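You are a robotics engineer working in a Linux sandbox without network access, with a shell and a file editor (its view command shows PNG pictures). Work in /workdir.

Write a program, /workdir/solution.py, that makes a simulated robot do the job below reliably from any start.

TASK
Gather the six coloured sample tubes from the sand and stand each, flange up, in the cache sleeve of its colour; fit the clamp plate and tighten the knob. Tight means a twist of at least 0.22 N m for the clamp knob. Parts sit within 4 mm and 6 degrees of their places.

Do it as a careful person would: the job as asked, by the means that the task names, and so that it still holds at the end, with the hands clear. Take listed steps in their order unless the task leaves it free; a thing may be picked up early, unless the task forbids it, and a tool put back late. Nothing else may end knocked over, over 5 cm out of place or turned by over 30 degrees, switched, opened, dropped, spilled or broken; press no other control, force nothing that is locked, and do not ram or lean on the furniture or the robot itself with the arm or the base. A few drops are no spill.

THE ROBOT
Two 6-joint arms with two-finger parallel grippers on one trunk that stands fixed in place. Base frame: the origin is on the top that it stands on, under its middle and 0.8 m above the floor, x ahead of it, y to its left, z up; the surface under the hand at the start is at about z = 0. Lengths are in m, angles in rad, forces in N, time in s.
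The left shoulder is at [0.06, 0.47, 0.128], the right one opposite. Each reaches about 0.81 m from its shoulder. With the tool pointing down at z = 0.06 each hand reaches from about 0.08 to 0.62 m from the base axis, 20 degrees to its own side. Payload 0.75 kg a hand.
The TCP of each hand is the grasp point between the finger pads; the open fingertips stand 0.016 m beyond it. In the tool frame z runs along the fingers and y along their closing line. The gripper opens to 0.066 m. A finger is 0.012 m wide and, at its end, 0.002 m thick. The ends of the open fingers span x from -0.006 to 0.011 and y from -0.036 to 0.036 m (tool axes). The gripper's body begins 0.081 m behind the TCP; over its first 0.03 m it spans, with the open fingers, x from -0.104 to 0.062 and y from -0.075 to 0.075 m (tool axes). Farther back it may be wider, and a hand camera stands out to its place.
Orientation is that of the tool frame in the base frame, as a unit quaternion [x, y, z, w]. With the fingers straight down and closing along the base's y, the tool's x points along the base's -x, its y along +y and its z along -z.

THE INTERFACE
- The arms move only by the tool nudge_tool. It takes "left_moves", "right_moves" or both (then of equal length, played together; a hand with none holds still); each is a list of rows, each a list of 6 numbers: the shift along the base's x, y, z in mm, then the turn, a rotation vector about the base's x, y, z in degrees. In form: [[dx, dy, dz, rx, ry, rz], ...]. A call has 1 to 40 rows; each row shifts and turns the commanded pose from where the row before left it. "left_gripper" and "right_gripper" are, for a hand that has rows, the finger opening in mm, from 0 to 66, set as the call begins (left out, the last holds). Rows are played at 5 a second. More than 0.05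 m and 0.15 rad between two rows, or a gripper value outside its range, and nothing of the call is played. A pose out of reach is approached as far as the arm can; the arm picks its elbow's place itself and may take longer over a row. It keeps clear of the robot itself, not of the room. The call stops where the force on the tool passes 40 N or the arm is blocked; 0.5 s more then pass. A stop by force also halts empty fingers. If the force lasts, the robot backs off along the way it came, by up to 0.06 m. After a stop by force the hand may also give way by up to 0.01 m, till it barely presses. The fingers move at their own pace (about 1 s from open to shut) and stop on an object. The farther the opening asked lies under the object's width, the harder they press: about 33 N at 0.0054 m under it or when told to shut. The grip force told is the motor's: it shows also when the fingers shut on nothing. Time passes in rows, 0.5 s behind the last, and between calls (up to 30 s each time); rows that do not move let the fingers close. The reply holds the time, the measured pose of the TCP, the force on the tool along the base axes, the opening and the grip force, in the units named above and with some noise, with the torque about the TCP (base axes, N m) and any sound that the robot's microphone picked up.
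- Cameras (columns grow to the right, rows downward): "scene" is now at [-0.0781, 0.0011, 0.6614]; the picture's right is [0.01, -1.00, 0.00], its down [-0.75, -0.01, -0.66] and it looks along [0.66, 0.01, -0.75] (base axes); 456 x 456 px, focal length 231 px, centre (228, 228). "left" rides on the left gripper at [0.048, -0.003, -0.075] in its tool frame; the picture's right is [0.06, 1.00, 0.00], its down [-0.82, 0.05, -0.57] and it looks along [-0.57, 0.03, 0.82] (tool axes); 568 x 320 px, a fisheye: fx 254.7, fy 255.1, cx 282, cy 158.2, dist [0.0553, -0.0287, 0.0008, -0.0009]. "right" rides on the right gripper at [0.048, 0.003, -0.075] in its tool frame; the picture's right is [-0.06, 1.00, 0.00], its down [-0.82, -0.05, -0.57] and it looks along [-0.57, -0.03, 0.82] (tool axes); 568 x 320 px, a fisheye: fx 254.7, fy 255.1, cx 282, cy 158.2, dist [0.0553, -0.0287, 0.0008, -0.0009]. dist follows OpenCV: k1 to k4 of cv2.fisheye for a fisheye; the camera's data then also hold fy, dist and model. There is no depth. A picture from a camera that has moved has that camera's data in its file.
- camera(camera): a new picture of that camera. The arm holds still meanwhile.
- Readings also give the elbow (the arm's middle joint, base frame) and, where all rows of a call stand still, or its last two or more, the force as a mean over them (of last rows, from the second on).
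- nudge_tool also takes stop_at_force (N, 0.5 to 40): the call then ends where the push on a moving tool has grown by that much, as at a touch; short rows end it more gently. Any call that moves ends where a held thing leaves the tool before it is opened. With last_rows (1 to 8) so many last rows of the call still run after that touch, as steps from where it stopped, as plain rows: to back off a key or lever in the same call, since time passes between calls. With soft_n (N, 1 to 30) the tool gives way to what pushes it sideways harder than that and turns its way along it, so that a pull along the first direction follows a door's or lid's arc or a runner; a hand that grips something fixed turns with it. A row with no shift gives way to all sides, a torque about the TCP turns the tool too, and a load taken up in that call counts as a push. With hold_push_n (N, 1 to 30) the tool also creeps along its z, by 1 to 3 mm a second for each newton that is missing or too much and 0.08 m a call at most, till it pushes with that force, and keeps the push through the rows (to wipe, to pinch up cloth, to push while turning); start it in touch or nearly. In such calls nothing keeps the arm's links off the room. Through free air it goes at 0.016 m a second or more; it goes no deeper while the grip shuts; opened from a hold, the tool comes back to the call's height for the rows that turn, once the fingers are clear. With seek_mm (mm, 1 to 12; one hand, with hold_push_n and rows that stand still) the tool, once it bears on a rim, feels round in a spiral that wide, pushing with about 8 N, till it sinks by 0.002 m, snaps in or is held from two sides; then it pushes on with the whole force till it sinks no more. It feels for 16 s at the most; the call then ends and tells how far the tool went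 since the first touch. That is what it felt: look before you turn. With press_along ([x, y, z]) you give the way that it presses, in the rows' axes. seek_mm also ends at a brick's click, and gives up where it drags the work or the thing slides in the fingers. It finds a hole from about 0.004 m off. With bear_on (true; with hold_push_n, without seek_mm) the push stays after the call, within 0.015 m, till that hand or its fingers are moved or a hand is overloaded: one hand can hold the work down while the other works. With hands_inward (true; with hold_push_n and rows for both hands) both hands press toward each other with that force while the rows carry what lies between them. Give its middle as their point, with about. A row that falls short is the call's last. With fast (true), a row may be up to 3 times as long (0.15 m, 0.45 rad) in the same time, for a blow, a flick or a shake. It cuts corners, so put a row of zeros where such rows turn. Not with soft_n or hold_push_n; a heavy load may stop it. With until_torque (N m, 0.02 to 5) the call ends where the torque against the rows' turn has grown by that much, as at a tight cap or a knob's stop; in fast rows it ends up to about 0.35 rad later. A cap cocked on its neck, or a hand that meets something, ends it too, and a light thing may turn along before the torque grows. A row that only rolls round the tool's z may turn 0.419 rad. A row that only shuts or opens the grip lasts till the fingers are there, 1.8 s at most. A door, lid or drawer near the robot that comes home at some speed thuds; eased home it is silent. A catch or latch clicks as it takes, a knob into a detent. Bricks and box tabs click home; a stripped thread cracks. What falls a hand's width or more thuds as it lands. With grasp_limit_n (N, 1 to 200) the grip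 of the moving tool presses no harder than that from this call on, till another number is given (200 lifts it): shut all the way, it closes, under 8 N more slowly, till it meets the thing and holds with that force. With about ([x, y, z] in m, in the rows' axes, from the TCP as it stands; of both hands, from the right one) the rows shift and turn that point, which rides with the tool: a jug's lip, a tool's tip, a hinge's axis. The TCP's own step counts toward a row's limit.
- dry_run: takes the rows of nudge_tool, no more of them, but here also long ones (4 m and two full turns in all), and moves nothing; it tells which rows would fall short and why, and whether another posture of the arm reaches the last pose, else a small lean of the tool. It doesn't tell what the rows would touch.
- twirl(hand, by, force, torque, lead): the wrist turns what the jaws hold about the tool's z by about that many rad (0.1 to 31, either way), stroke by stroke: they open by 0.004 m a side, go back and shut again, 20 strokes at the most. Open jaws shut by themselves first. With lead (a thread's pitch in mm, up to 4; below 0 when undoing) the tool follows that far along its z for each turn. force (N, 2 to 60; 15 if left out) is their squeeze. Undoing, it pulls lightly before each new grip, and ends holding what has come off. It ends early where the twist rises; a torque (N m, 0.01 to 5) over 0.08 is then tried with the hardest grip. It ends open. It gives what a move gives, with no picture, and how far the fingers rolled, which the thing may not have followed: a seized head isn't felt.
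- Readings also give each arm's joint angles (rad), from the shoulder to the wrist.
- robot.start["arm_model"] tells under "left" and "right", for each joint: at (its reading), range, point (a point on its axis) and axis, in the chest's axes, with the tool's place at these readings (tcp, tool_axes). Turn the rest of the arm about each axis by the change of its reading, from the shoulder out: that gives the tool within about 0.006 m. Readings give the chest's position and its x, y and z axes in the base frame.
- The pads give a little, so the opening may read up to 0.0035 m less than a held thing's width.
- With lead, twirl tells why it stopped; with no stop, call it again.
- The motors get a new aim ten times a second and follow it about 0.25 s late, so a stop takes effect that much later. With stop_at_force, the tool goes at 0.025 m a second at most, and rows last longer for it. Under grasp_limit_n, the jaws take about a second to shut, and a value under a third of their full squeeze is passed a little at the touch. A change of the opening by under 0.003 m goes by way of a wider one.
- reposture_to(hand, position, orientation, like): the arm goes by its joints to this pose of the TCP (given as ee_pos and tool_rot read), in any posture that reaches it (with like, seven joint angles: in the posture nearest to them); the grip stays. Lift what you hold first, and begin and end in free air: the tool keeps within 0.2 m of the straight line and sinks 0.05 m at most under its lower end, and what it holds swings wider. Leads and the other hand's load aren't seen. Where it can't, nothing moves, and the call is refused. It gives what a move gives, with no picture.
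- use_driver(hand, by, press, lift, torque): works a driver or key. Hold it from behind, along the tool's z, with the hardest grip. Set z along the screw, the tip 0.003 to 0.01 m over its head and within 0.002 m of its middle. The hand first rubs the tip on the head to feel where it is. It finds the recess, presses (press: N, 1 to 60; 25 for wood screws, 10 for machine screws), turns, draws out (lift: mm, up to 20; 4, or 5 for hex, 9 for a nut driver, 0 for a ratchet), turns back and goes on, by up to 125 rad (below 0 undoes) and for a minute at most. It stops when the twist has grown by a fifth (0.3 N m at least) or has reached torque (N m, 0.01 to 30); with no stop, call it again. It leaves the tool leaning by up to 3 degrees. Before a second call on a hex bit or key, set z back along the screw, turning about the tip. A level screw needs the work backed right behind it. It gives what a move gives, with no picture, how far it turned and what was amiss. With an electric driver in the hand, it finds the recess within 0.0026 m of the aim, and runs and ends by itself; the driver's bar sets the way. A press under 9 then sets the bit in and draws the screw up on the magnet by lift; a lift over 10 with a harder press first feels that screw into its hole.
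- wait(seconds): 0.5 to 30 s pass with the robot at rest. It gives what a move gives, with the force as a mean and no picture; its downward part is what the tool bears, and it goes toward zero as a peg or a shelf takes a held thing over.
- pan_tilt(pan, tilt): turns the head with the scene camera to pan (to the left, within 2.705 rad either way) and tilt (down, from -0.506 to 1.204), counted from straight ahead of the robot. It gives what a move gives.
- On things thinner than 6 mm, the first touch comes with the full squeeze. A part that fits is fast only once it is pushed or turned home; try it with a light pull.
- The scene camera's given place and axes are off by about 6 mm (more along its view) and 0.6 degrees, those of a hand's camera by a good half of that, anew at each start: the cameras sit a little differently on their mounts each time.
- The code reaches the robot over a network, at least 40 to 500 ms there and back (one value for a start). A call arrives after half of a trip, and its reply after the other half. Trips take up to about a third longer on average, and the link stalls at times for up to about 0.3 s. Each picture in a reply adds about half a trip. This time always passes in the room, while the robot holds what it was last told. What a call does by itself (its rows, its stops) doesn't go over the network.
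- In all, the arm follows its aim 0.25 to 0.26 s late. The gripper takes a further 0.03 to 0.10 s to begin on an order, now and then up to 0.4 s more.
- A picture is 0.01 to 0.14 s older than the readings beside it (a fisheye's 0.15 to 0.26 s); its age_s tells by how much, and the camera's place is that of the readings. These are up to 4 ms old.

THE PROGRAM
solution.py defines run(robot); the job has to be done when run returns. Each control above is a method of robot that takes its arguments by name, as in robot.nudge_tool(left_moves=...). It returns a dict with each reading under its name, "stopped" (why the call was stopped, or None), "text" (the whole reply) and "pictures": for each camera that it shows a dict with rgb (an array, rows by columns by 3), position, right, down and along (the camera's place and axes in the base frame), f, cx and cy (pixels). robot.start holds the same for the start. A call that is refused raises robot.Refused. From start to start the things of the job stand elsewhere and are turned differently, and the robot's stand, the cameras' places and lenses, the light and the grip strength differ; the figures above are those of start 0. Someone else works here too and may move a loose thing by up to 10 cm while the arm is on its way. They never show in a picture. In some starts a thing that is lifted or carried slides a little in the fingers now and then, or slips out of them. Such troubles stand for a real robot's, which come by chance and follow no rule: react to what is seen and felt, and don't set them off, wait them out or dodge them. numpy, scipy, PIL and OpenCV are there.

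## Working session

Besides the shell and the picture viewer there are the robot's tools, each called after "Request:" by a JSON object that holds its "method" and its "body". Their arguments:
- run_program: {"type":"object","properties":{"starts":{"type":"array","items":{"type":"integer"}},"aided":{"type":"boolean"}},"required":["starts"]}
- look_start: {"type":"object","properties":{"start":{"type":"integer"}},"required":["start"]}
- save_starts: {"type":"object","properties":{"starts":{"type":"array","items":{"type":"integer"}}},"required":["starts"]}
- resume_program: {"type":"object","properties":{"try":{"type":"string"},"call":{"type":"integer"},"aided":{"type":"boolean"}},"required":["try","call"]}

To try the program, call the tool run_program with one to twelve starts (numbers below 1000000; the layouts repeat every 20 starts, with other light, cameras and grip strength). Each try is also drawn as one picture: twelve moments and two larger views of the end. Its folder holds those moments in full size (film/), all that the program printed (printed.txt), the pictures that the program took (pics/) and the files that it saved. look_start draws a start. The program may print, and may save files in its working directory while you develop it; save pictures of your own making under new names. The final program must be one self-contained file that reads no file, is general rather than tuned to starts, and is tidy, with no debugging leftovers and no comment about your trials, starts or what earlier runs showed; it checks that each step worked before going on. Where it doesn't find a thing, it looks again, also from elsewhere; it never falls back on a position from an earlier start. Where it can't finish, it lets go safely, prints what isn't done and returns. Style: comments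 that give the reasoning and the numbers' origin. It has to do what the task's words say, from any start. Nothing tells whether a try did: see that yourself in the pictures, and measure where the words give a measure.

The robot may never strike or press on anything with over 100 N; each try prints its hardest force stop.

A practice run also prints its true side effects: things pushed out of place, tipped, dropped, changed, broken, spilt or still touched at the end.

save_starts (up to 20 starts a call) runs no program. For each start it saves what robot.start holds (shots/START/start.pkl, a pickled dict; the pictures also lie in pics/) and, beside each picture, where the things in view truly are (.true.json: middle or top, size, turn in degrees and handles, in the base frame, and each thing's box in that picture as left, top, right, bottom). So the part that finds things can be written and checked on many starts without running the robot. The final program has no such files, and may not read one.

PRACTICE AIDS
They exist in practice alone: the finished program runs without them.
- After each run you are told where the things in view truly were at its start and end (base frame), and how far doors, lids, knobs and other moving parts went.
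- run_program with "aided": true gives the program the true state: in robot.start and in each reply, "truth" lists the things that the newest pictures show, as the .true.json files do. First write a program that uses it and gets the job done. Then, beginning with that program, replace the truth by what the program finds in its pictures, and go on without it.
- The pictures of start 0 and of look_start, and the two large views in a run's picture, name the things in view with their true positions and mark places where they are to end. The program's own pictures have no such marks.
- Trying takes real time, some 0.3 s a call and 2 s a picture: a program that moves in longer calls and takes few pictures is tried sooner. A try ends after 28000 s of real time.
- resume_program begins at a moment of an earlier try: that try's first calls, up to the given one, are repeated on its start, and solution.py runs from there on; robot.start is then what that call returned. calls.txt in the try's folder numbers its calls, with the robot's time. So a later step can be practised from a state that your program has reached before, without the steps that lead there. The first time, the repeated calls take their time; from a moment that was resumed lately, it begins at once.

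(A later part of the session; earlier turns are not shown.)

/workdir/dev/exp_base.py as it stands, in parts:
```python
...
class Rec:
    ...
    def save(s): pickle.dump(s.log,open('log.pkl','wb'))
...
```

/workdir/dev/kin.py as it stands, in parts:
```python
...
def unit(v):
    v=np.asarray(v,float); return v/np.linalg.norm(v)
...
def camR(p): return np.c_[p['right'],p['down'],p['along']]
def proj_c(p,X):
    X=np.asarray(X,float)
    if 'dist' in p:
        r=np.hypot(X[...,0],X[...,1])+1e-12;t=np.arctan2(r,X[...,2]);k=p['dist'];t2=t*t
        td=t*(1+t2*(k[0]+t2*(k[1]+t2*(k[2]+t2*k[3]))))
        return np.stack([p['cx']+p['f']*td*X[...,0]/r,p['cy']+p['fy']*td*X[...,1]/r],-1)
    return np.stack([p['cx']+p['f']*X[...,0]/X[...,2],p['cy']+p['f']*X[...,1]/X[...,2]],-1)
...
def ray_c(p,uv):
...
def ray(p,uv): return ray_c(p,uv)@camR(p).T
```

Request:
{"method": "run_program", "body": {"starts": [6], "aided": true}}

```text
start 6: the program ran to its end; ended at 65 s after 51 calls; force stops 0; side effects: none; picture: runs/003_start6/film.png
truly, at the start (base frame, m): red sample tube middle [0.262, -0.039, 0.016], turned 0.0 degrees; yellow sample tube middle [0.464, -0.33, 0.016], turned 72.0 degrees; green sample tube middle [0.28, 0.184, 0.016], turned -168.0 degrees; blue sample tube middle [0.419, -0.215, 0.016], turned 84.0 degrees; orange sample tube middle [0.369, -0.079, 0.016], turned 36.0 degrees; purple sample tube middle [0.456, 0.32, 0.016], turned -66.0 degrees; clamp plate middle [0.459, 0.182, 0.054], turned -90.0 degrees; clamp knob middle [0.377, 0.102, 0.042], turned -90.0 degrees; crust crumb middle [0.307, -0.035, 0.004], turned -38.0 degrees; sample cache middle [0.45, 0.071, 0.134], turned -90.0 degrees; crust crumb middle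 [0.304, -0.079, 0.004], turned 0.0 degrees; crust crumb middle [0.309, 0.232, 0.004], turned 4.0 degrees; crust crumb middle [0.251, 0.197, 0.004], turned -1.0 degrees; crust crumb middle [0.338, 0.157, 0.004], turned -90.0 degrees; crust crumb middle [0.316, 0.143, 0.004], turned -83.0 degrees; crust crumb middle [0.353, 0.21, 0.004], turned -29.0 degrees
truly, at the end (base frame, m): red sample tube middle [0.262, -0.039, 0.016], turned 0.0 degrees; yellow sample tube middle [0.464, -0.33, 0.016], turned 72.0 degrees; green sample tube middle [0.28, 0.184, 0.016], turned -168.0 degrees; blue sample tube middle [0.419, -0.215, 0.016], turned 84.0 degrees; orange sample tube middle [0.369, -0.079, 0.016], turned 36.0 degrees; purple sample tube middle [0.456, 0.32, 0.016], turned -66.0 degrees; clamp plate middle [0.459, 0.182, 0.054], turned -90.0 degrees; clamp knob middle [0.377, 0.102, 0.042], turned -90.0 degrees; near front castor brake middle [0.346, 0.486, 0.115], turned to -0.0 degrees (shut 0.0, open 22.0); tube cap middle [0.284, -0.548, 0.195], turned -80.0 degrees; crust crumb middle [0.269, 0.306, 0.003], turned -22.0 degrees; crust crumb middle [0.316, 0.312, 0.004], turned -1.0 degrees; crust crumb middle [0.315, 0.325, 0.004], turned -28.0 degrees; crust crumb middle [0.295, 0.336, 0.004], turned -31.0 degrees; crust crumb middle [0.322, 0.27, 0.003], turned 74.0 degrees; crust crumb middle [0.31, 0.36, 0.003], turned -7.0 degrees
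truly, parts that move: near front castor brake turns from 0 (shut) to 22 (open) degrees: -0 at the start, -0 to -0 on the way, -0 at the end
  0.1] F [7.2, 7.4, 3.5] q [0.902, 0.173, 0.0, 1.358, -0.003, 1.281, 0.065] w 0.0659 None [] 43.2
35 right go [ 0.345 -0.104  0.17 ] err [ 0.2 -3.6 -1.4] [-0.2  1.2  0.5] F [5.8, 5.8, 0.8] q [0.915, 0.016, 0.0, 1.869, -0.045, 0.663, 0.099] w 0.0659 None [] 45.3
37 right go [ 0.359 -0.089  0.2  ] err [ 1.  -1.6 -4.2] [-0.6  1.2  0.8] F [3.9, 6.3, 1.1] q [0.916, -0.005, 0.0, 1.874, -0.073, 0.511, 0.117] w 0.0659 None [] 47.2
39 right go [ 0.392 -0.052  0.27 ] err [-3.2 -2.3 -1.8] [0.3 1.1 0.9] F [-6.6, -6.0, -5.1] q [0.909, 0.147, 0.0, 1.405, -0.03, 0.902, 0.072] w 0.0659 None [] 49.2
41 right go [ 0.304 -0.019  0.2  ] err [-2.5 -5.8  0.4] [-0.1 -0.2  0.8] F [-2.5, -8.7, -2.7] q [1.264, 0.267, 0.0, 1.429, -0.557, 1.143, 1.143] w 0.0659 None [] 51.7
skip -10 65 0.16 0.22
43 right go [ 0.303 -0.068  0.25 ] err [-2.2  3.  -0.6] [-0.1  0.4  0.5] F [2.9, 8.7, 2.5] q [1.157, 0.094, 0.0, 1.47, -0.319, 1.164, 0.691] w 0.0659 None [] 53.8
45 right go [ 0.415 -0.142  0.2  ] err [-2.6 -3.2  1. ] [0.3 1.9 0.2] F [-7.4, -3.9, -1.6] q [0.574, 0.124, 0.0, 1.625, 0.503, 0.997, -0.92] w 0.0659 None [] 56.7
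47 right go [ 0.459 -0.148  0.2  ] err [-4.  -0.7  1.6] [0.2 2.6 0.3] F [-8.7, -4.0, -2.7] q [0.559, 0.419, 0.0, 1.115, 0.323, 1.459, -1.021] w 0.0659 None [] 59.0
skip 48 100 0.12 0.24
49 right go [ 0.312 -0.141  0.3  ] err [ 1.4 -1.7  0.4] [-0.1  1.3  0.5] F [1.9, 1.6, 0.7] q [0.915, -0.019, 0.0, 1.389, -0.007, 1.438, 0.07] w 0.0659 None [] 61.8
51 right go [ 0.28 -0.3   0.3 ] err [3.2 4.1 5.6] [ 0.7  0.9 -0.1] F [4.2, 3.8, 4.8] q [0.649, -0.22, 0.0, 1.55, 0.019, 1.817, -0.044] w 0.0659 None [] 64.5
clock: 64.5
left_ee_pos: [0.2799, 0.297, 0.3011]
left_tool_rot: [0.34, 0.941, -0.005, -0.006]
left_ft_force: [0.7, -0.5, -0.4]
left_mean force: [0.04, -0.76, 0.44]
left_torque: [-0.01, 0.0, 0.01]
left_grip_width: 0.066
left_grip_force: 0.1
left_joint angles: [0.656, -0.232, 0.0, 1.578, 0.014, 1.805, -0.035]
left_elbow: [0.0493, 0.4746, 0.434]
right_ee_pos: [0.2832, -0.2959, 0.3056]
right_tool_rot: [-0.341, 0.94, 0.008, -0.005]
right_ft_force: [4.2, 3.8, 4.8]
right_mean force: [4.32, 4.01, 4.46]
right_torque: [0.07, -0.03, -0.1]
right_grip_width: 0.0659
right_grip_force: 0.1
right_joint angles: [0.649, -0.22, 0.0, 1.55, 0.019, 1.817, -0.044]
right_elbow: [0.0524, -0.4764, 0.4346]
right joints allow a turn about the tool's z of: [2.967, -2.967]
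chest position: [-0.0001, -0.0, 0.128]
chest axes: [[1.0, 0.0, 0.0], [0.0, 1.0, 0.0], [0.0, 0.0, 1.0]]
head pan, tilt: [-0.038, 1.007]
```

```bash
cd /workdir; ls runs/003_start6 runs/003_start6/pics | head -30; head -20 runs/003_start6/printed.txt | cut -c1-170; cat > dev/mont.py <<'EOF'
import sys,pickle,glob,numpy as np
from PIL import Image,ImageDraw
def mont(ims,out,cols=3,sc=1,labels=None):
    w=max(i.shape[1] for i in ims);h=max(i.shape[0] for i in ims);w,h=int(w*sc),int(h*sc)
    W=Image.new('RGB',(cols*w,-(-len(ims)//cols)*h))
    for k,i in enumerate(ims):
        im=Image.fromarray(np.ascontiguousarray(i)).resize((int(i.shape[1]*sc),int(i.shape[0]*sc)),Image.BICUBIC)
        if labels: ImageDraw.Draw(im).text((3,3),str(labels[k]),fill=(0,255,255))
        W.paste(im,((k%cols)*w,(k//cols)*h))
    W.save(out)
def load(run): return pickle.load(open(glob.glob(f'/workdir/runs/{run}*/**/log.pkl',recursive=True)[0],'rb'))
def pics(L): return [(i,c,p) for i,(n,k,d) in enumerate(L) for c,p in d.get('pictures',{}).items()]
EOF
cd dev; python3 -c "
from mont import *
L=load('003');P=[x for x in pics(L) if x[1]!='scene' and x[0]>0]
print(L[4][2].keys())
mont([p['rgb'][::-1,::-1] for i,c,p in P[:12]],'../v/a.png',3,1,[(i,c) for i,c,p in P])
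"
```

```text
runs/003_start6:
calls.txt
film
film.png
log.pkl
pics
printed.txt
solution.py

runs/003_start6/pics:
000_left.json
000_left.png
000_right.json
000_right.png
000_scene.json
000_scene.png
004_scene.json
004_scene.png
006_left.json
006_left.png
008_left.json
008_left.png
011_left.json
011_left.png
013_left.json
013_left.png
015_left.json
015_left.png
018_left.json
018_left.png
1 left go [0.28 0.3  0.3 ] err [ 2.1 -4.5  2.7] [-0.4  0.9  0.2] F [4.6, -4.0, 3.3] q [0.656, -0.223, 0.0, 1.562, 0.016, 1.81, -0.037] w 0.066 None [] 2.3
2 right go [ 0.28 -0.3   0.3 ] err [-1.1  1.3  6.6] [ 0.8  0.9 -0.4] F [4.1, 4.1, 3.2] q [0.649, -0.236, 0.0, 1.562, 0.021, 1.82, -0.04] w 0.0659 None [] 5.2
4 left go [0.345 0.148 0.3  ] err [ 2.8  2.5 -2.3] [-0.   1.   0.4] F [-6.8, 8.5, -7.2] q [0.831, 0.318, 0.0, 0.904, 0.014, 1.93, 0.002] w 0.066 None [] 7.9
6 left go [0.379 0.111 0.25 ] err [ 2.2  2.4 -3. ] [0.2 1.2 0.2] F [-6.9, 9.0, -5.8] q [0.833, 0.492, 0.0, 0.801, 0.016, 1.864, 0.002] w 0.066 None [] 10.0
8 left go [0.352 0.141 0.24 ] err [ 4.5 -2.4 -7.7] [0.4 1.3 0.1] F [6.7, -5.3, 2.6] q [0.836, 0.07, 0.0, 1.506, 0.014, 1.237, 0.0] w 0.066 None [] 12.1
10 left go [0.345 0.148 0.17 ] err [ 1.   1.1 -3.7] [ 0.4  1.2 -0.1] F [5.1, -5.1, 0.4] q [0.838, -0.079, 0.0, 1.99, 0.017, 0.641, -0.01] w 0.066 None [] 14.2
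12 left go [0.359 0.133 0.2  ] err [ 0.4  0.7 -5. ] [ 0.5  1.2 -0.3] F [6.3, -3.6, 1.8] q [0.84, -0.11, 0.0, 2.0, 0.019, 0.487, -0.016] w 0.066 None [] 16.0
14 left go [0.392 0.096 0.27 ] err [-1.5  2.4 -5.8] [ 0.3  1.  -0.7] F [-4.5, 6.3, -3.8] q [0.838, 0.04, 0.0, 1.552, 0.019, 0.869, -0.016] w 0.066 None [] 18.1
16 left go [0.304 0.063 0.2  ] err [-1.2  3.2 -4.2] [ 0.3  0.1 -0.6] F [-1.8, 8.0, -2.1] q [1.229, 0.145, 0.0, 1.614, -0.56, 1.079, 1.148] w 0.066 None [] 20.6
18 left go [ 0.301 -0.006  0.22 ] err [ 2.6  1.2 -2.5] [ 0.7 -0.2 -0.2] F [-3.9, 12.9, -3.9] q [1.255, 0.62, 0.0, 0.747, -0.442, 1.703, 1.347] w 0.066 None [] 22.9
20 left go [0.303 0.112 0.25 ] err [-0.7 -3.8 -3.2] [ 0.4  0.5 -0.3] F [2.5, -8.4, 3.3] q [1.103, -0.03, 0.0, 1.632, -0.304, 1.119, 0.648] w 0.066 None [] 25.6
22 left go [0.415 0.186 0.2  ] err [-5.6  0.4 -2.2] [-0.1  1.5 -0.7] F [-7.1, 2.7, -2.3] q [0.485, 0.051, 0.0, 1.73, 0.541, 1.014, -1.038] w 0.066 None [] 28.4
24 left go [0.459 0.192 0.2  ] err [-3.2  1.7 -0.2] [0.  2.2 0. ] F [-9.1, 5.2, -3.4] q [0.476, 0.33, 0.0, 1.257, 0.328, 1.431, -1.114] w 0.066 None [] 30.7
26 left go [0.379 0.111 0.24 ] err [ 2.1  1.2 -0.9] [-0.3  1.2  0.2] F [-8.7, 11.4, -6.3] q [0.833, 0.721, 0.0, 0.435, 0.019, 2.171, 0.005] w 0.066 None [] 33.8
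28 left go [0.312 0.185 0.3  ] err [ 0.6 -1.1 -2.9] [ 0.1  1.3 -0.3] F [3.3, -4.7, 2.5] q [0.84, -0.129, 0.0, 1.522, 0.016, 1.415, 0.0] w 0.066 None [] 36.3
30 left go [0.28 0.3  0.3 ] err [ 1.2 -4.9  0.8] [-0.5  0.9  0.2] F [3.9, -3.4, 3.0] q [0.658, -0.227, 0.0, 1.573, 0.017, 1.803, -0.033] w 0.066 None [] 38.6
31 right go [ 0.345 -0.104  0.3  ] err [ 1.5 -2.7  4.1] [0.4 1.1 0.1] F [-5.1, -6.1, -4.4] q [0.895, 0.524, 0.0, 0.541, 0.021, 2.084, 0.068] w 0.0659 None [] 41.1
skip 48 90 0.12 0.25
33 right go [ 0.352 -0.097  0.24 ] err [ 3.  -1.1 -3.3] [-0.2  1.4  0.1] F [7.2, 7.4, 3.5] q [0.902, 0.173, 0.0, 1.358, -0.003, 1.281, 0.065] w 0.0659 None [] 43.2
35 right go [ 0.345 -0.104  0.17 ] err [ 0.2 -3.6 -1.4] [-0.2  1.2  0.5] F [5.8, 5.8, 0.8] q [0.915, 0.016, 0.0, 1.869, -0.045, 0.663, 0.099] w 0.0659 None [] 45.3
dict_keys(['stopped', 'text', 'clock', 'left_ee_pos', 'left_tool_rot', 'left_ft_force', 'left_mean force', 'left_torque', 'left_grip_width', 'left_grip_force', 'left_joint angles', 'left_elbow', 'right_ee_pos', 'right_tool_rot', 'right_ft_force', 'right_mean force', 'right_torque', 'right_grip_width', 'right_grip_force', 'right_joint angles', 'right_elbow', "left joints allow a turn about the tool's z of", 'chest position', 'chest axes', 'head pan, tilt', 'truth', 'pictures'])
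```

View /workdir/v/a.png

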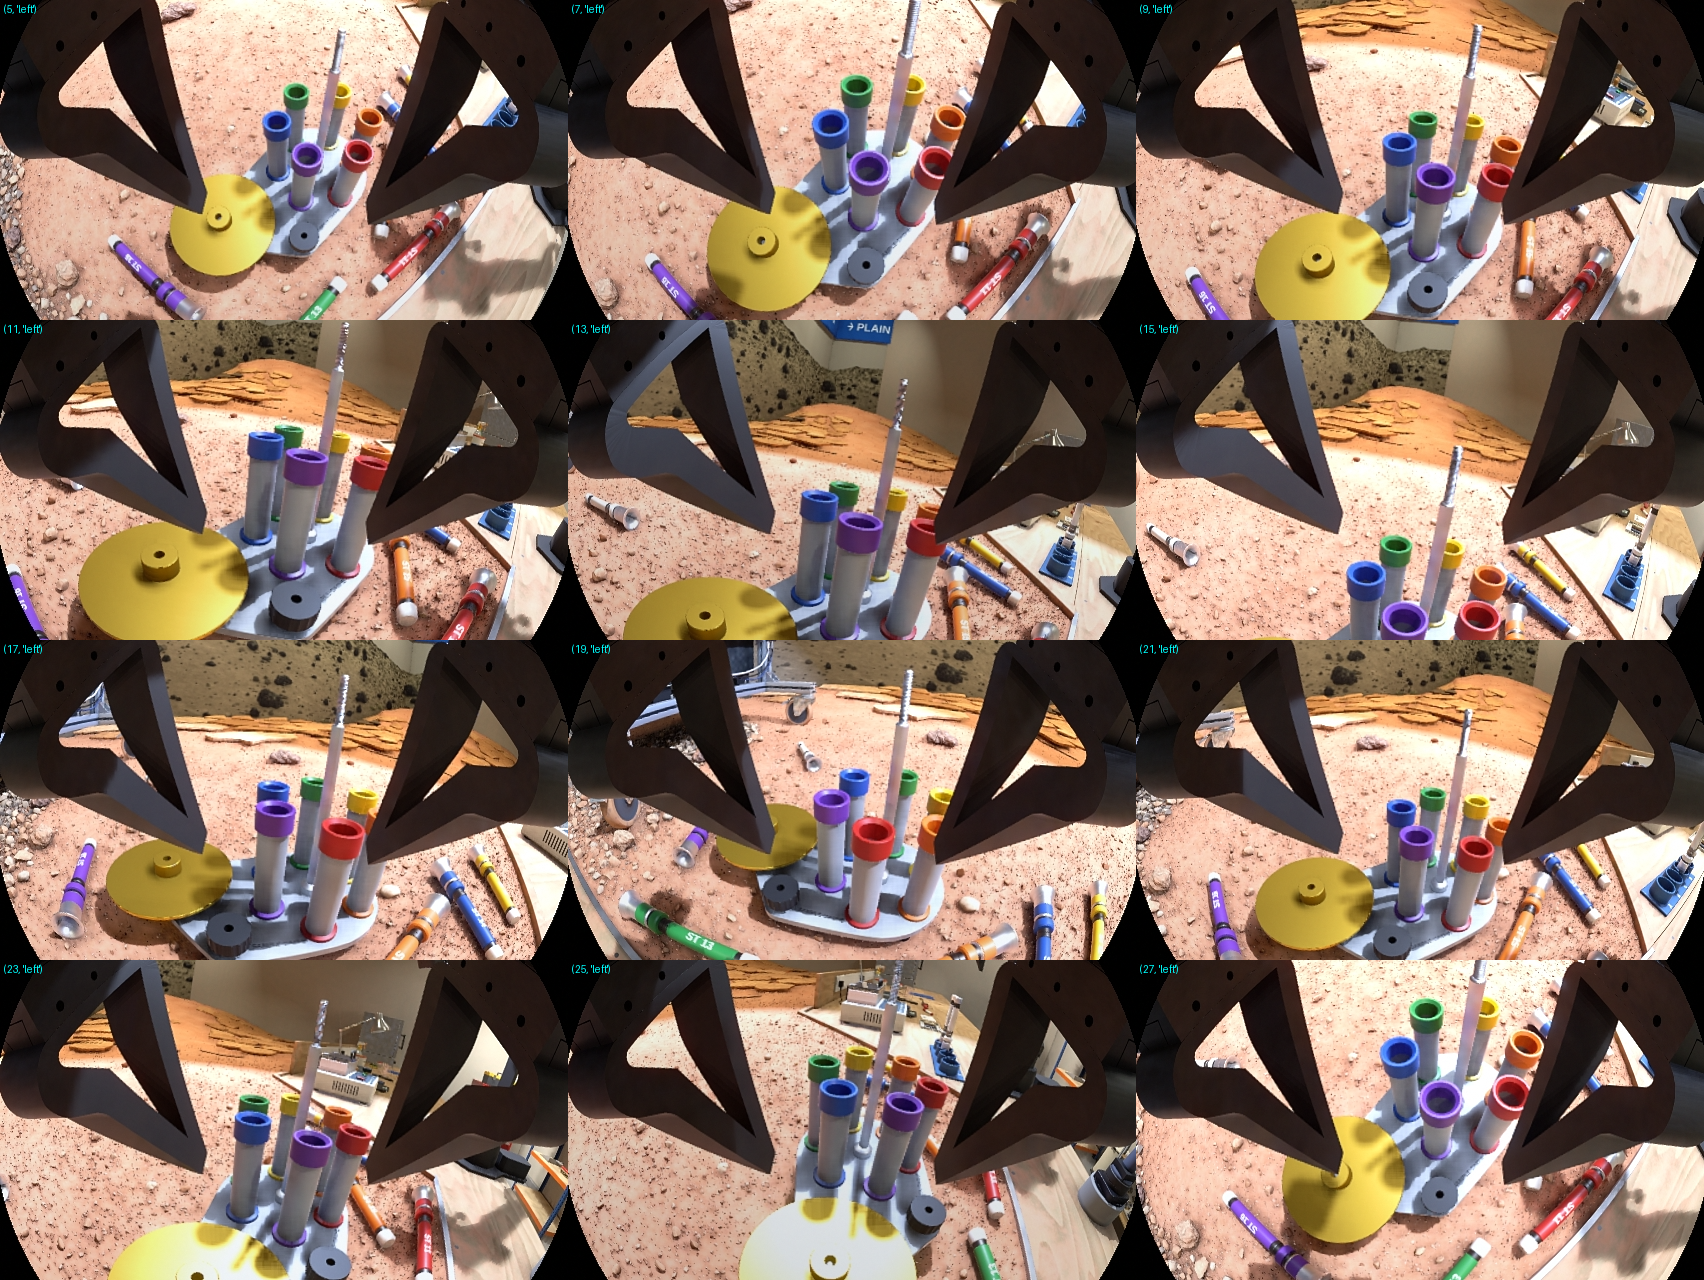

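```bash
cd /workdir/dev; python3 -c "
from mont import *
L=load('003');P={i:p['rgb'][::-1,::-1] for i,c,p in pics(L)}
mont([P[11][0:320,70:430],P[17][0:320,40:400]],'../v/a.png',2,2.6)
for t in L[12][2]['truth'] if isinstance(L[12][2]['truth'],list) else L[12][2]['truth'].items(): print(t)
" | cut -c1-300 | head -12
```

```text
{'name': 'red sample tube', 'centre': [0.262, -0.039, 0.016], 'size': [0.041, 0.041, 0.195], 'yaw': 0.0, 'tilt': 93, 'foot_top_z': [-0.01, 0.041]}
{'name': 'yellow sample tube', 'centre': [0.464, -0.33, 0.016], 'size': [0.041, 0.041, 0.195], 'yaw': 72.0, 'tilt': 93, 'foot_top_z': [-0.01, 0.041]}
{'name': 'green sample tube', 'centre': [0.28, 0.184, 0.016], 'size': [0.041, 0.041, 0.195], 'yaw': -168.0, 'tilt': 93, 'foot_top_z': [-0.01, 0.041]}
{'name': 'blue sample tube', 'centre': [0.419, -0.215, 0.016], 'size': [0.041, 0.041, 0.195], 'yaw': 84.0, 'tilt': 93, 'foot_top_z': [-0.01, 0.041]}
{'name': 'orange sample tube', 'centre': [0.369, -0.079, 0.016], 'size': [0.041, 0.041, 0.195], 'yaw': 36.0, 'tilt': 93, 'foot_top_z': [-0.01, 0.041]}
{'name': 'purple sample tube', 'centre': [0.456, 0.32, 0.016], 'size': [0.041, 0.041, 0.195], 'yaw': -66.0, 'tilt': 93, 'foot_top_z': [-0.01, 0.041]}
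{'name': 'clamp plate', 'centre': [0.459, 0.182, 0.054], 'size': [0.15, 0.15, 0.02], 'yaw': -90.0, 'tilt': 0, 'foot_top_z': [0.044, 0.064]}
{'name': 'clamp knob', 'centre': [0.377, 0.102, 0.042], 'size': [0.04, 0.04, 0.024], 'yaw': -90.0, 'tilt': 0, 'foot_top_z': [0.03, 0.054]}
{'name': 'crust crumb', 'centre': [0.338, 0.157, 0.004], 'size': [0.014, 0.01, 0.008], 'yaw': -90.0, 'tilt': 0, 'foot_top_z': [0.0, 0.008]}
{'name': 'sample cache', 'centre': [0.45, 0.071, 0.134], 'size': [0.282, 0.189, 0.267], 'yaw': -90.0, 'tilt': 0, 'foot_top_z': [0.0, 0.267]}
{'name': 'crust crumb', 'centre': [0.389, 0.162, 0.003], 'size': [0.011, 0.009, 0.006], 'yaw': 42.0, 'tilt': 0, 'foot_top_z': [0.0, 0.006]}
{'name': 'crust crumb', 'centre': [0.316, 0.143, 0.004], 'size': [0.011, 0.009, 0.007], 'yaw': -83.0, 'tilt': 0, 'foot_top_z': [0.0, 0.007]}
```

View /workdir/v/a.png

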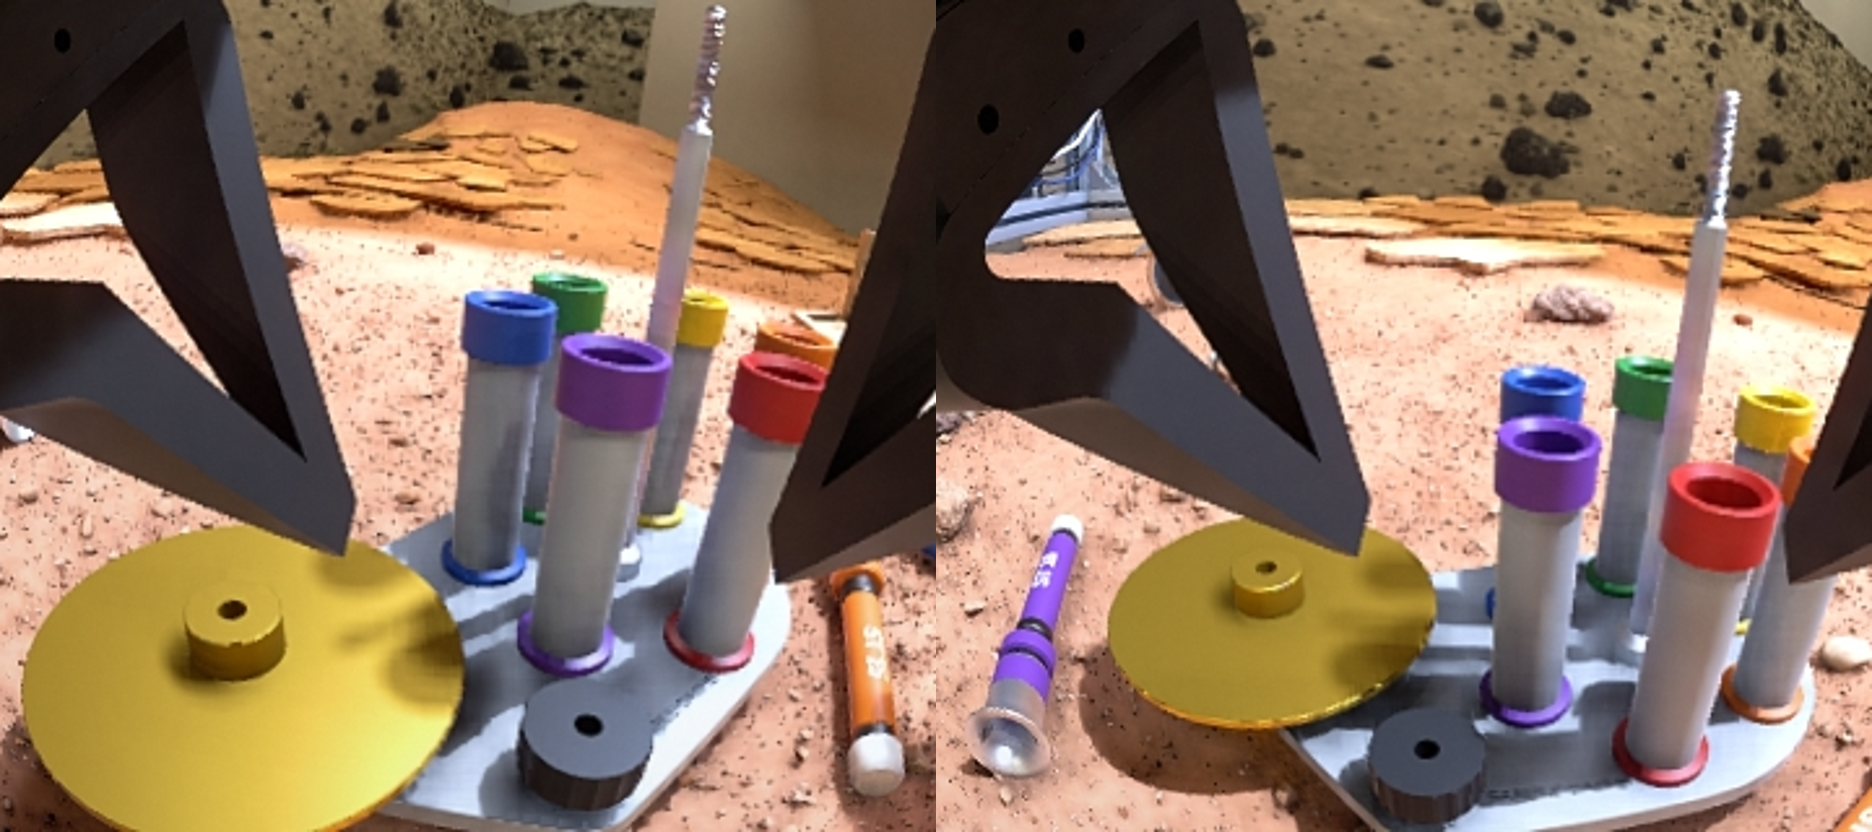

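```bash
cd /workdir/dev; cat > col.py <<'EOF'
exec(open('kin.py').read())
import pickle,json,cv2
from mont import *
# hue/sat scatter for all pixels of the working area in every start
ims=[]
for s in range(20):
    d=pickle.load(open(f'../shots/{s}/start.pkl','rb'))
    H=np.zeros((256,360),np.float32)
    row=[]
    for c in ['scene','right']:
        im=d['pictures'][c]['rgb']
        hsv=cv2.cvtColor(im.astype(np.float32)/255,cv2.COLOR_RGB2HSV)
        m=hsv[...,2]>.25
        if c=='scene':
            v,u=np.mgrid[:456,:456];r=ray(d['pictures'][c],np.stack([u,v],-1));X=d['pictures'][c]['position']-r*(d['pictures'][c]['position'][2]/r[...,2:])
            m&=(X[...,0]>.18)&(X[...,0]<.7)&(abs(X[...,1])<.42)&(r[...,2]<0)
        h=((hsv[...,0][m]+60)%360).astype(int);sa=(hsv[...,1][m]*127).astype(int)
        im2=np.zeros((128,360,3),np.float32);n=np.zeros((128,360),np.float32)
        np.add.at(n,(127-sa,h),1);np.add.at(im2,(127-sa,h),im[m])
        row.append((im2/np.maximum(n,1)[...,None]).astype(np.uint8))
    ims.append(np.vstack(row))
mont(ims,'../v/a.png',5,1,list(range(20)) and [str(i) for i in range(20)])
EOF
python3 col.py
```

```text
(no output)
```

View /workdir/v/a.png

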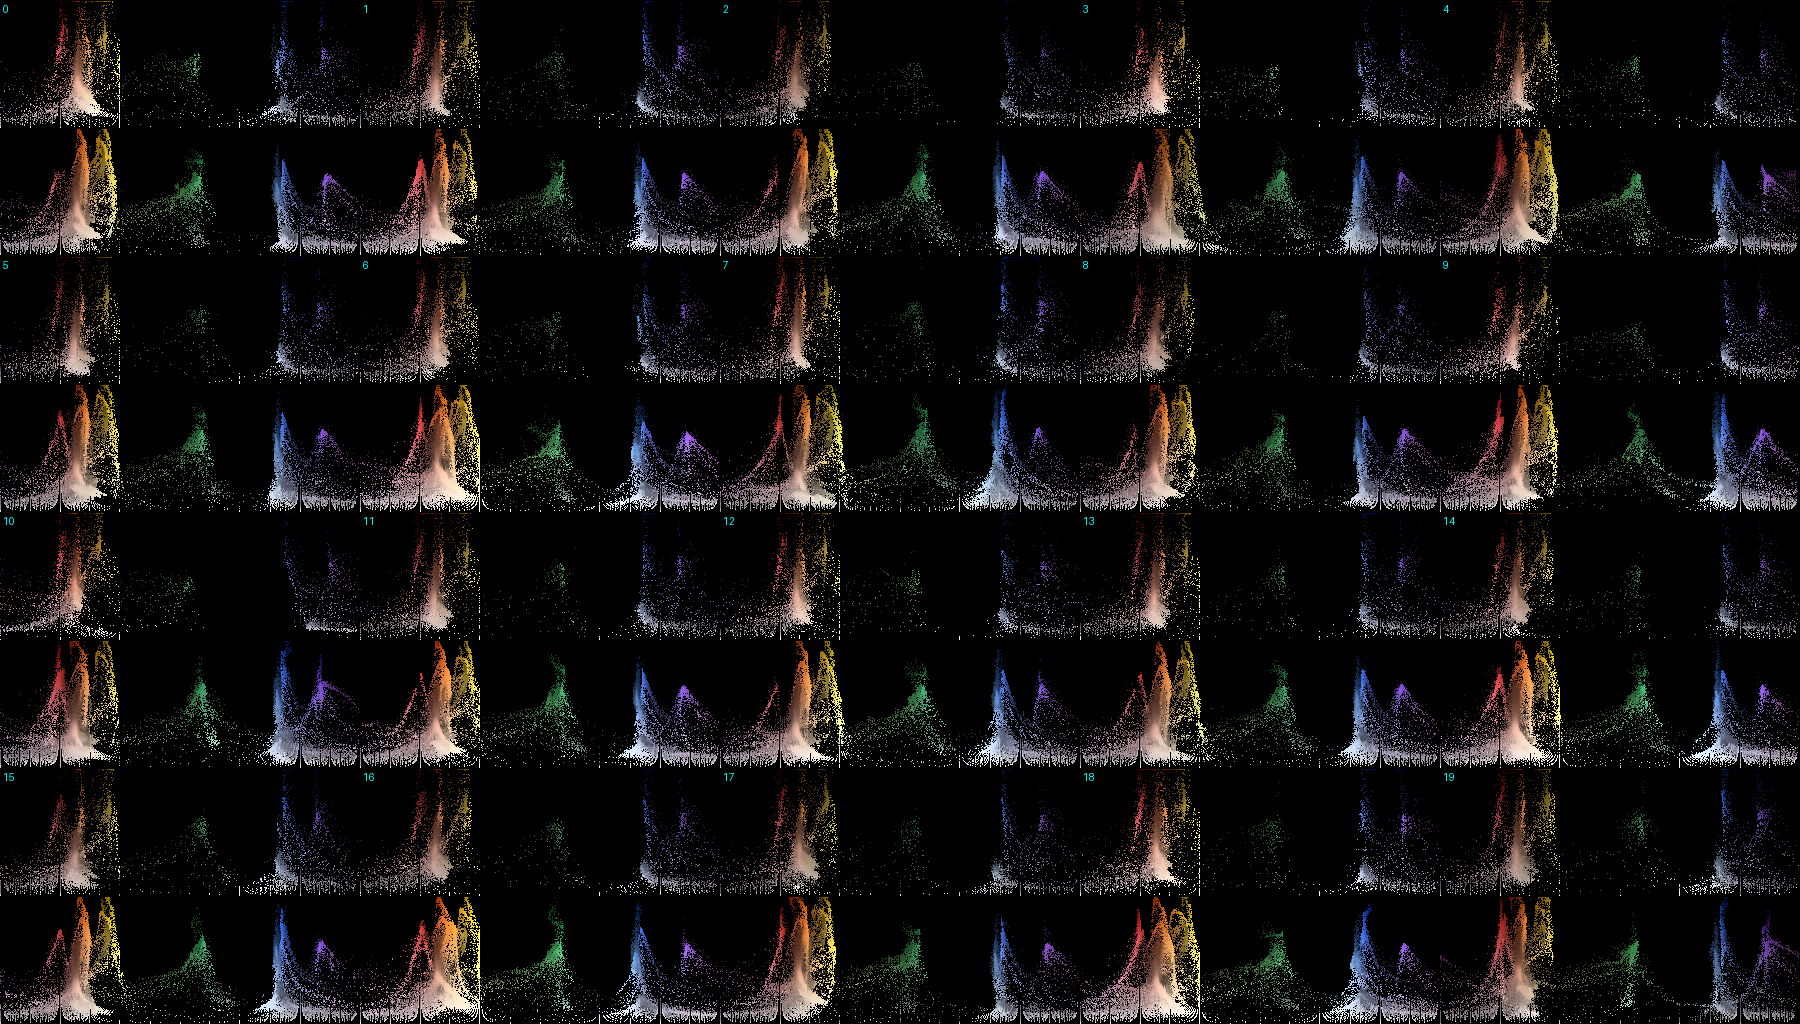

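```bash
cd /workdir/dev; cat > vis.py <<'EOF'
import cv2
COL=['red','orange','yellow','green','blue','purple']
def ramp(x,a,b): return np.clip((x-a)/(b-a),0,1)
HUE={'red':(356,9,15,.35,.55),'orange':(28,8,13,.50,.65),'yellow':(52,10,16,.30,.50),'green':(130,30,45,.20,.40),'blue':(220,14,22,.35,.55),'purple':(272,22,32,.25,.45)}
def likeness(rgb):
    hsv=cv2.cvtColor(np.ascontiguousarray(rgb,np.float32).reshape(-1,1,3),cv2.COLOR_RGB2HSV).reshape(rgb.shape)
    h,s,v=hsv[...,0],hsv[...,1],hsv[...,2]
    out={}
    for c,(h0,a,b,s0,s1) in HUE.items():
        out[c]=ramp(np.abs((h-h0+180)%360-180),b,a)*ramp(s,s0,s1)*ramp(v,.10,.22)
    warm=np.abs((h-30+180)%360-180)<45
    out['grey']=np.where(warm,ramp(s,.32,.14),ramp(s,.5,.3))*ramp(v,.15,.3)
    out['dark']=ramp(v,.62,.35)*ramp(s*v,.22,.12)
    out['hole']=ramp(v,.7,.4)
    return out
LAB=COL+['grey','dark','hole']
class Shape:
    def __init__(s,parts):
        s.g=np.array([p[:6] for p in parts],float);s.lab=np.array([LAB.index(p[6]) for p in parts]);s.w=np.array([p[7] if len(p)>7 else 1. for p in parts])
    def points(s,k,f,th):
        g=s.g[k];r=g[:,4]+f*(g[:,5]-g[:,4])
        return np.c_[g[:,0]+r*np.cos(th),g[:,1]+r*np.sin(th),g[:,2]+f*(g[:,3]-g[:,2])]
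    def cast(s,o,d):
        g=s.g;m=(g[:,5]-g[:,4])/(g[:,3]-g[:,2]);ox,oy=o[0]-g[:,0],o[1]-g[:,1];ro=g[:,4]+m*(o[2]-g[:,2])
        dx,dy,dz=d[:,:1],d[:,1:2],d[:,2:]+1e-12
        a=dx*dx+dy*dy-(m*dz)**2;b=dx*ox+dy*oy-ro*m*dz;c=ox*ox+oy*oy-ro*ro;D=b*b-a*c
        t=(-b-np.sqrt(np.maximum(D,0)))/a;z=o[2]+t*dz
        t=np.where((D>0)&(t>0)&(z>=g[:,2])&(z<=g[:,3]),t,9.)
        for zi,ri in((2,4),(3,5)):
            u=(g[:,zi]-o[2])/dz
            t=np.where((u>0)&(u<t)&((ox+u*dx)**2+(oy+u*dy)**2<=g[:,ri]**2),u,t)
        k=t.argmin(1);return t[np.arange(len(k)),k],k
    def outline(s,o,f,gap):
        K,F,T,S=[],[],[],[]
        for k,(cx,cy,z0,z1,r0,r1) in enumerate(s.g):
            if s.w[k]<=0: continue
            px=f/np.linalg.norm(o-[cx,cy,(z0+z1)/2])/gap
            for e,r in((0,r0),(1,r1)):
                if e==0 and z1-z0<3e-4: continue
                n=int(np.clip(2*np.pi*r*px,10,120));K+=[k]*n;F+=[e]*n;T+=list(np.arange(n)*2*np.pi/n);S+=[0]*n
            d=np.hypot(o[0]-cx,o[1]-cy);c=(r0+(r1-r0)*(o[2]-z0)/(z1-z0))/d
            view=unit(o-[cx,cy,(z0+z1)/2]);n=int((z1-z0)*px*np.hypot(view[0],view[1]))
            if abs(c)<1 and n>0:
                for sg in(-1,1):
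                    K+=[k]*n;F+=list((np.arange(n)+.5)/n);T+=[np.arctan2(o[1]-cy,o[0]-cx)+sg*np.arccos(c)]*n;S+=[1]*n
        return np.array(K,int),np.array(F,float),np.array(T),np.array(S)
def cast_all(bodies,dirs):
    T=np.full(len(dirs),9.);L=np.full(len(dirs),-1)
    for sh,(R,t) in bodies:
        d,k=sh.cast(-t@R,dirs@R);m=d<T;T[m]=d[m];L[m]=sh.lab[k[m]]
    return T,L
def edges(pic,bodies,i,reach,gap=2.5):
    sh,(R,t)=bodies[i]
    k,f,th,side=sh.outline(-t@R,pic['f'],gap)
    X=sh.points(k,f,th);Xc=X@R.T+t;uv=proj_c(pic,Xc)
    tg=proj_c(pic,sh.points(k,f+side*1e-3,th+(1-side)*1e-3)@R.T+t)-uv;tg/=np.linalg.norm(tg,axis=1,keepdims=True)+1e-12
    H,W=pic['rgb'].shape[:2];dist=np.linalg.norm(Xc,axis=1)
    ok=(Xc[:,2]>.3*dist)&(uv>2).all(1)&(uv<[W-3,H-3]).all(1)
    ok[ok]=cast_all(bodies,Xc[ok]/dist[ok,None])[0]>dist[ok]-.003
    k,f,th,X,uv,tg,dist=[a[ok] for a in(k,f,th,X,uv,tg,dist)]
    n=np.c_[tg[:,1],-tg[:,0]]
    la,lb,la2,lb2=[cast_all(bodies,ray_c(pic,uv+e*n))[1] for e in(-.3,.3,-1.5,1.5)]
    flip=(lb==sh.lab[k]);n[flip]*=-1
    lin,lout=np.where(flip,lb,la),np.where(flip,la,lb)
    ok=(la!=lb)&(la==la2)&(lb==lb2)&(lin==sh.lab[k])
    k,f,th,X,uv,tg,n,lin,lout=[a[ok] for a in(k,f,th,X,uv,tg,n,lin,lout)]
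    N=len(k)
    if N==0: return None
    s=np.arange(-reach-2,reach+2.01,.5)
    img=pic.setdefault('float',pic['rgb'].astype(np.float32)/255)
    prof=0
    for e in(-1,0,1):
        m=(uv[:,None]+s[None,:,None]*n[:,None]+e*tg[:,None]).astype(np.float32)
        prof=prof+cv2.remap(img,m[...,0],m[...,1],cv2.INTER_LINEAR,borderMode=cv2.BORDER_REPLICATE)/3
    like=likeness(prof);like=np.stack([like[c] for c in LAB])
    ar=np.arange(N);A=like[lin,ar];B=np.where((lout>=0)[:,None],like[lout,ar],1)
    g=np.linalg.norm(prof[:,2:]-prof[:,:-2],axis=2);g=(g[:,:-2]+2*g[:,1:-1]+g[:,2:])/4
    g0,g1,g2=g[:,1:-3],g[:,2:-2],g[:,3:-1]
    peak=(g1>g0)&(g1>=g2)
    pos=s[4:-4]+.25*(g0-g2)/np.minimum(g0-2*g1+g2,-1e-6)
    score=peak*g1/(g1+.05)*(.05+A[:,:-8])*(1.05-np.where(lin[:,None]==8,0,np.where(lin[:,None]<6,1,.8))*A[:,8:])*(.3+.7*B[:,8:])
    top=np.argsort(-score,1)[:,:3]
    return dict(k=k,f=f,th=th,X=X,uv=uv,n=n,pos=np.take_along_axis(np.clip(pos,-99,99),top,1),score=np.take_along_axis(score,top,1),w=sh.w[k],lin=lin,lout=lout)
def assign(E,r,sig):
    p=E['score']*np.exp(-.5*((E['pos']-r[:,None])/sig)**2);tot=p.sum(1)
    return (p*E['pos']).sum(1)/(tot+1e-12),E['w']*tot/(tot+.1)
def draw(pic,Es,sc=3,flip=True):
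    im=cv2.resize(pic['rgb'],None,fx=sc,fy=sc,interpolation=cv2.INTER_CUBIC)
    for E in Es:
        if E is None: continue
        tgt,w=assign(E,np.zeros(len(E['k'])),.8)
        for u,ww in zip(E['uv'],w/E['w']): cv2.circle(im,tuple(np.round((u+.5)*sc-.5).astype(int)),1,(0,255,255) if ww>.5 else (255,0,255),-1)
    return im[::-1,::-1] if flip and 'dist' in pic else im
EOF
cat > geo.py <<'EOF'
G0=dict(ring=.055,top=.135,collar=.020,rc=.0185,rs=.015,rf=.020,base=.014,foot=.004,rp=.0065,sh=.222,rst=.004,stud=.267,
 plx=.009,ply=.157,pz=.044,pt=.004,pr=.075,hr=.015,hz=.064,hole=.0043,kx=-.073,ky=.077,kz=.030,kt=.054,kr=.020,khole=.004)
ORDER=['green','blue','purple','red','orange','yellow']
def cache_all(g):
    P=[]
    for i,c in enumerate(ORDER):
        x,y=g['ring']*np.cos(i*np.pi/3),g['ring']*np.sin(i*np.pi/3)
        P+=[(x,y,g['top']-g['collar'],g['top'],g['rc'],g['rc'],c),(x,y,g['base']+g['foot'],g['top']-g['collar'],g['rs'],g['rs'],'grey',.5),(x,y,g['base'],g['base']+g['foot'],g['rf'],g['rf'],c,.5)]
    P+=[(0,0,g['base'],g['sh'],g['rp'],g['rp'],'grey',.5),(0,0,g['sh'],g['stud'],g['rst'],g['rst'],'grey',.5)]
    x,y=g['plx'],g['ply']
    P+=[(x,y,g['pz'],g['pz']+g['pt'],g['pr'],g['pr'],'yellow'),(x,y,g['pz']+g['pt'],g['hz'],g['hr'],g['hr'],'yellow'),(x,y,g['hz'],g['hz']+1e-4,g['hole'],g['hole'],'hole')]
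    x,y=g['kx'],g['ky']
    P+=[(x,y,g['kz'],g['kt'],g['kr'],g['kr'],'dark'),(x,y,g['kt'],g['kt']+1e-4,g['khole'],g['khole'],'hole')]
    return Shape(P)
EOF
cat > t.py <<'EOF'
for f in ['kin','vis','geo']: exec(open(f+'.py').read())
from mont import *
L=load('003');P={i:p for i,c,p in pics(L) if i>0 or c=='scene'}
sh=cache_all(G0);C=np.array([.45,.025,0])
ims=[]
for i in [3,11,17,36]:
    p=P[i];Rc=camR(p);b=[(sh,(Rc.T,Rc.T@(C-p['position'])))]
    E=edges(p,b,0,3);im=draw(p,[E],3 if i>3 else 6)
    ims.append(im[:,300:1250] if i>3 else im[900:1860,800:1750])
mont(ims,'../v/a.png',2,.8)
EOF
python3 t.py
```

```text
(no output)
```

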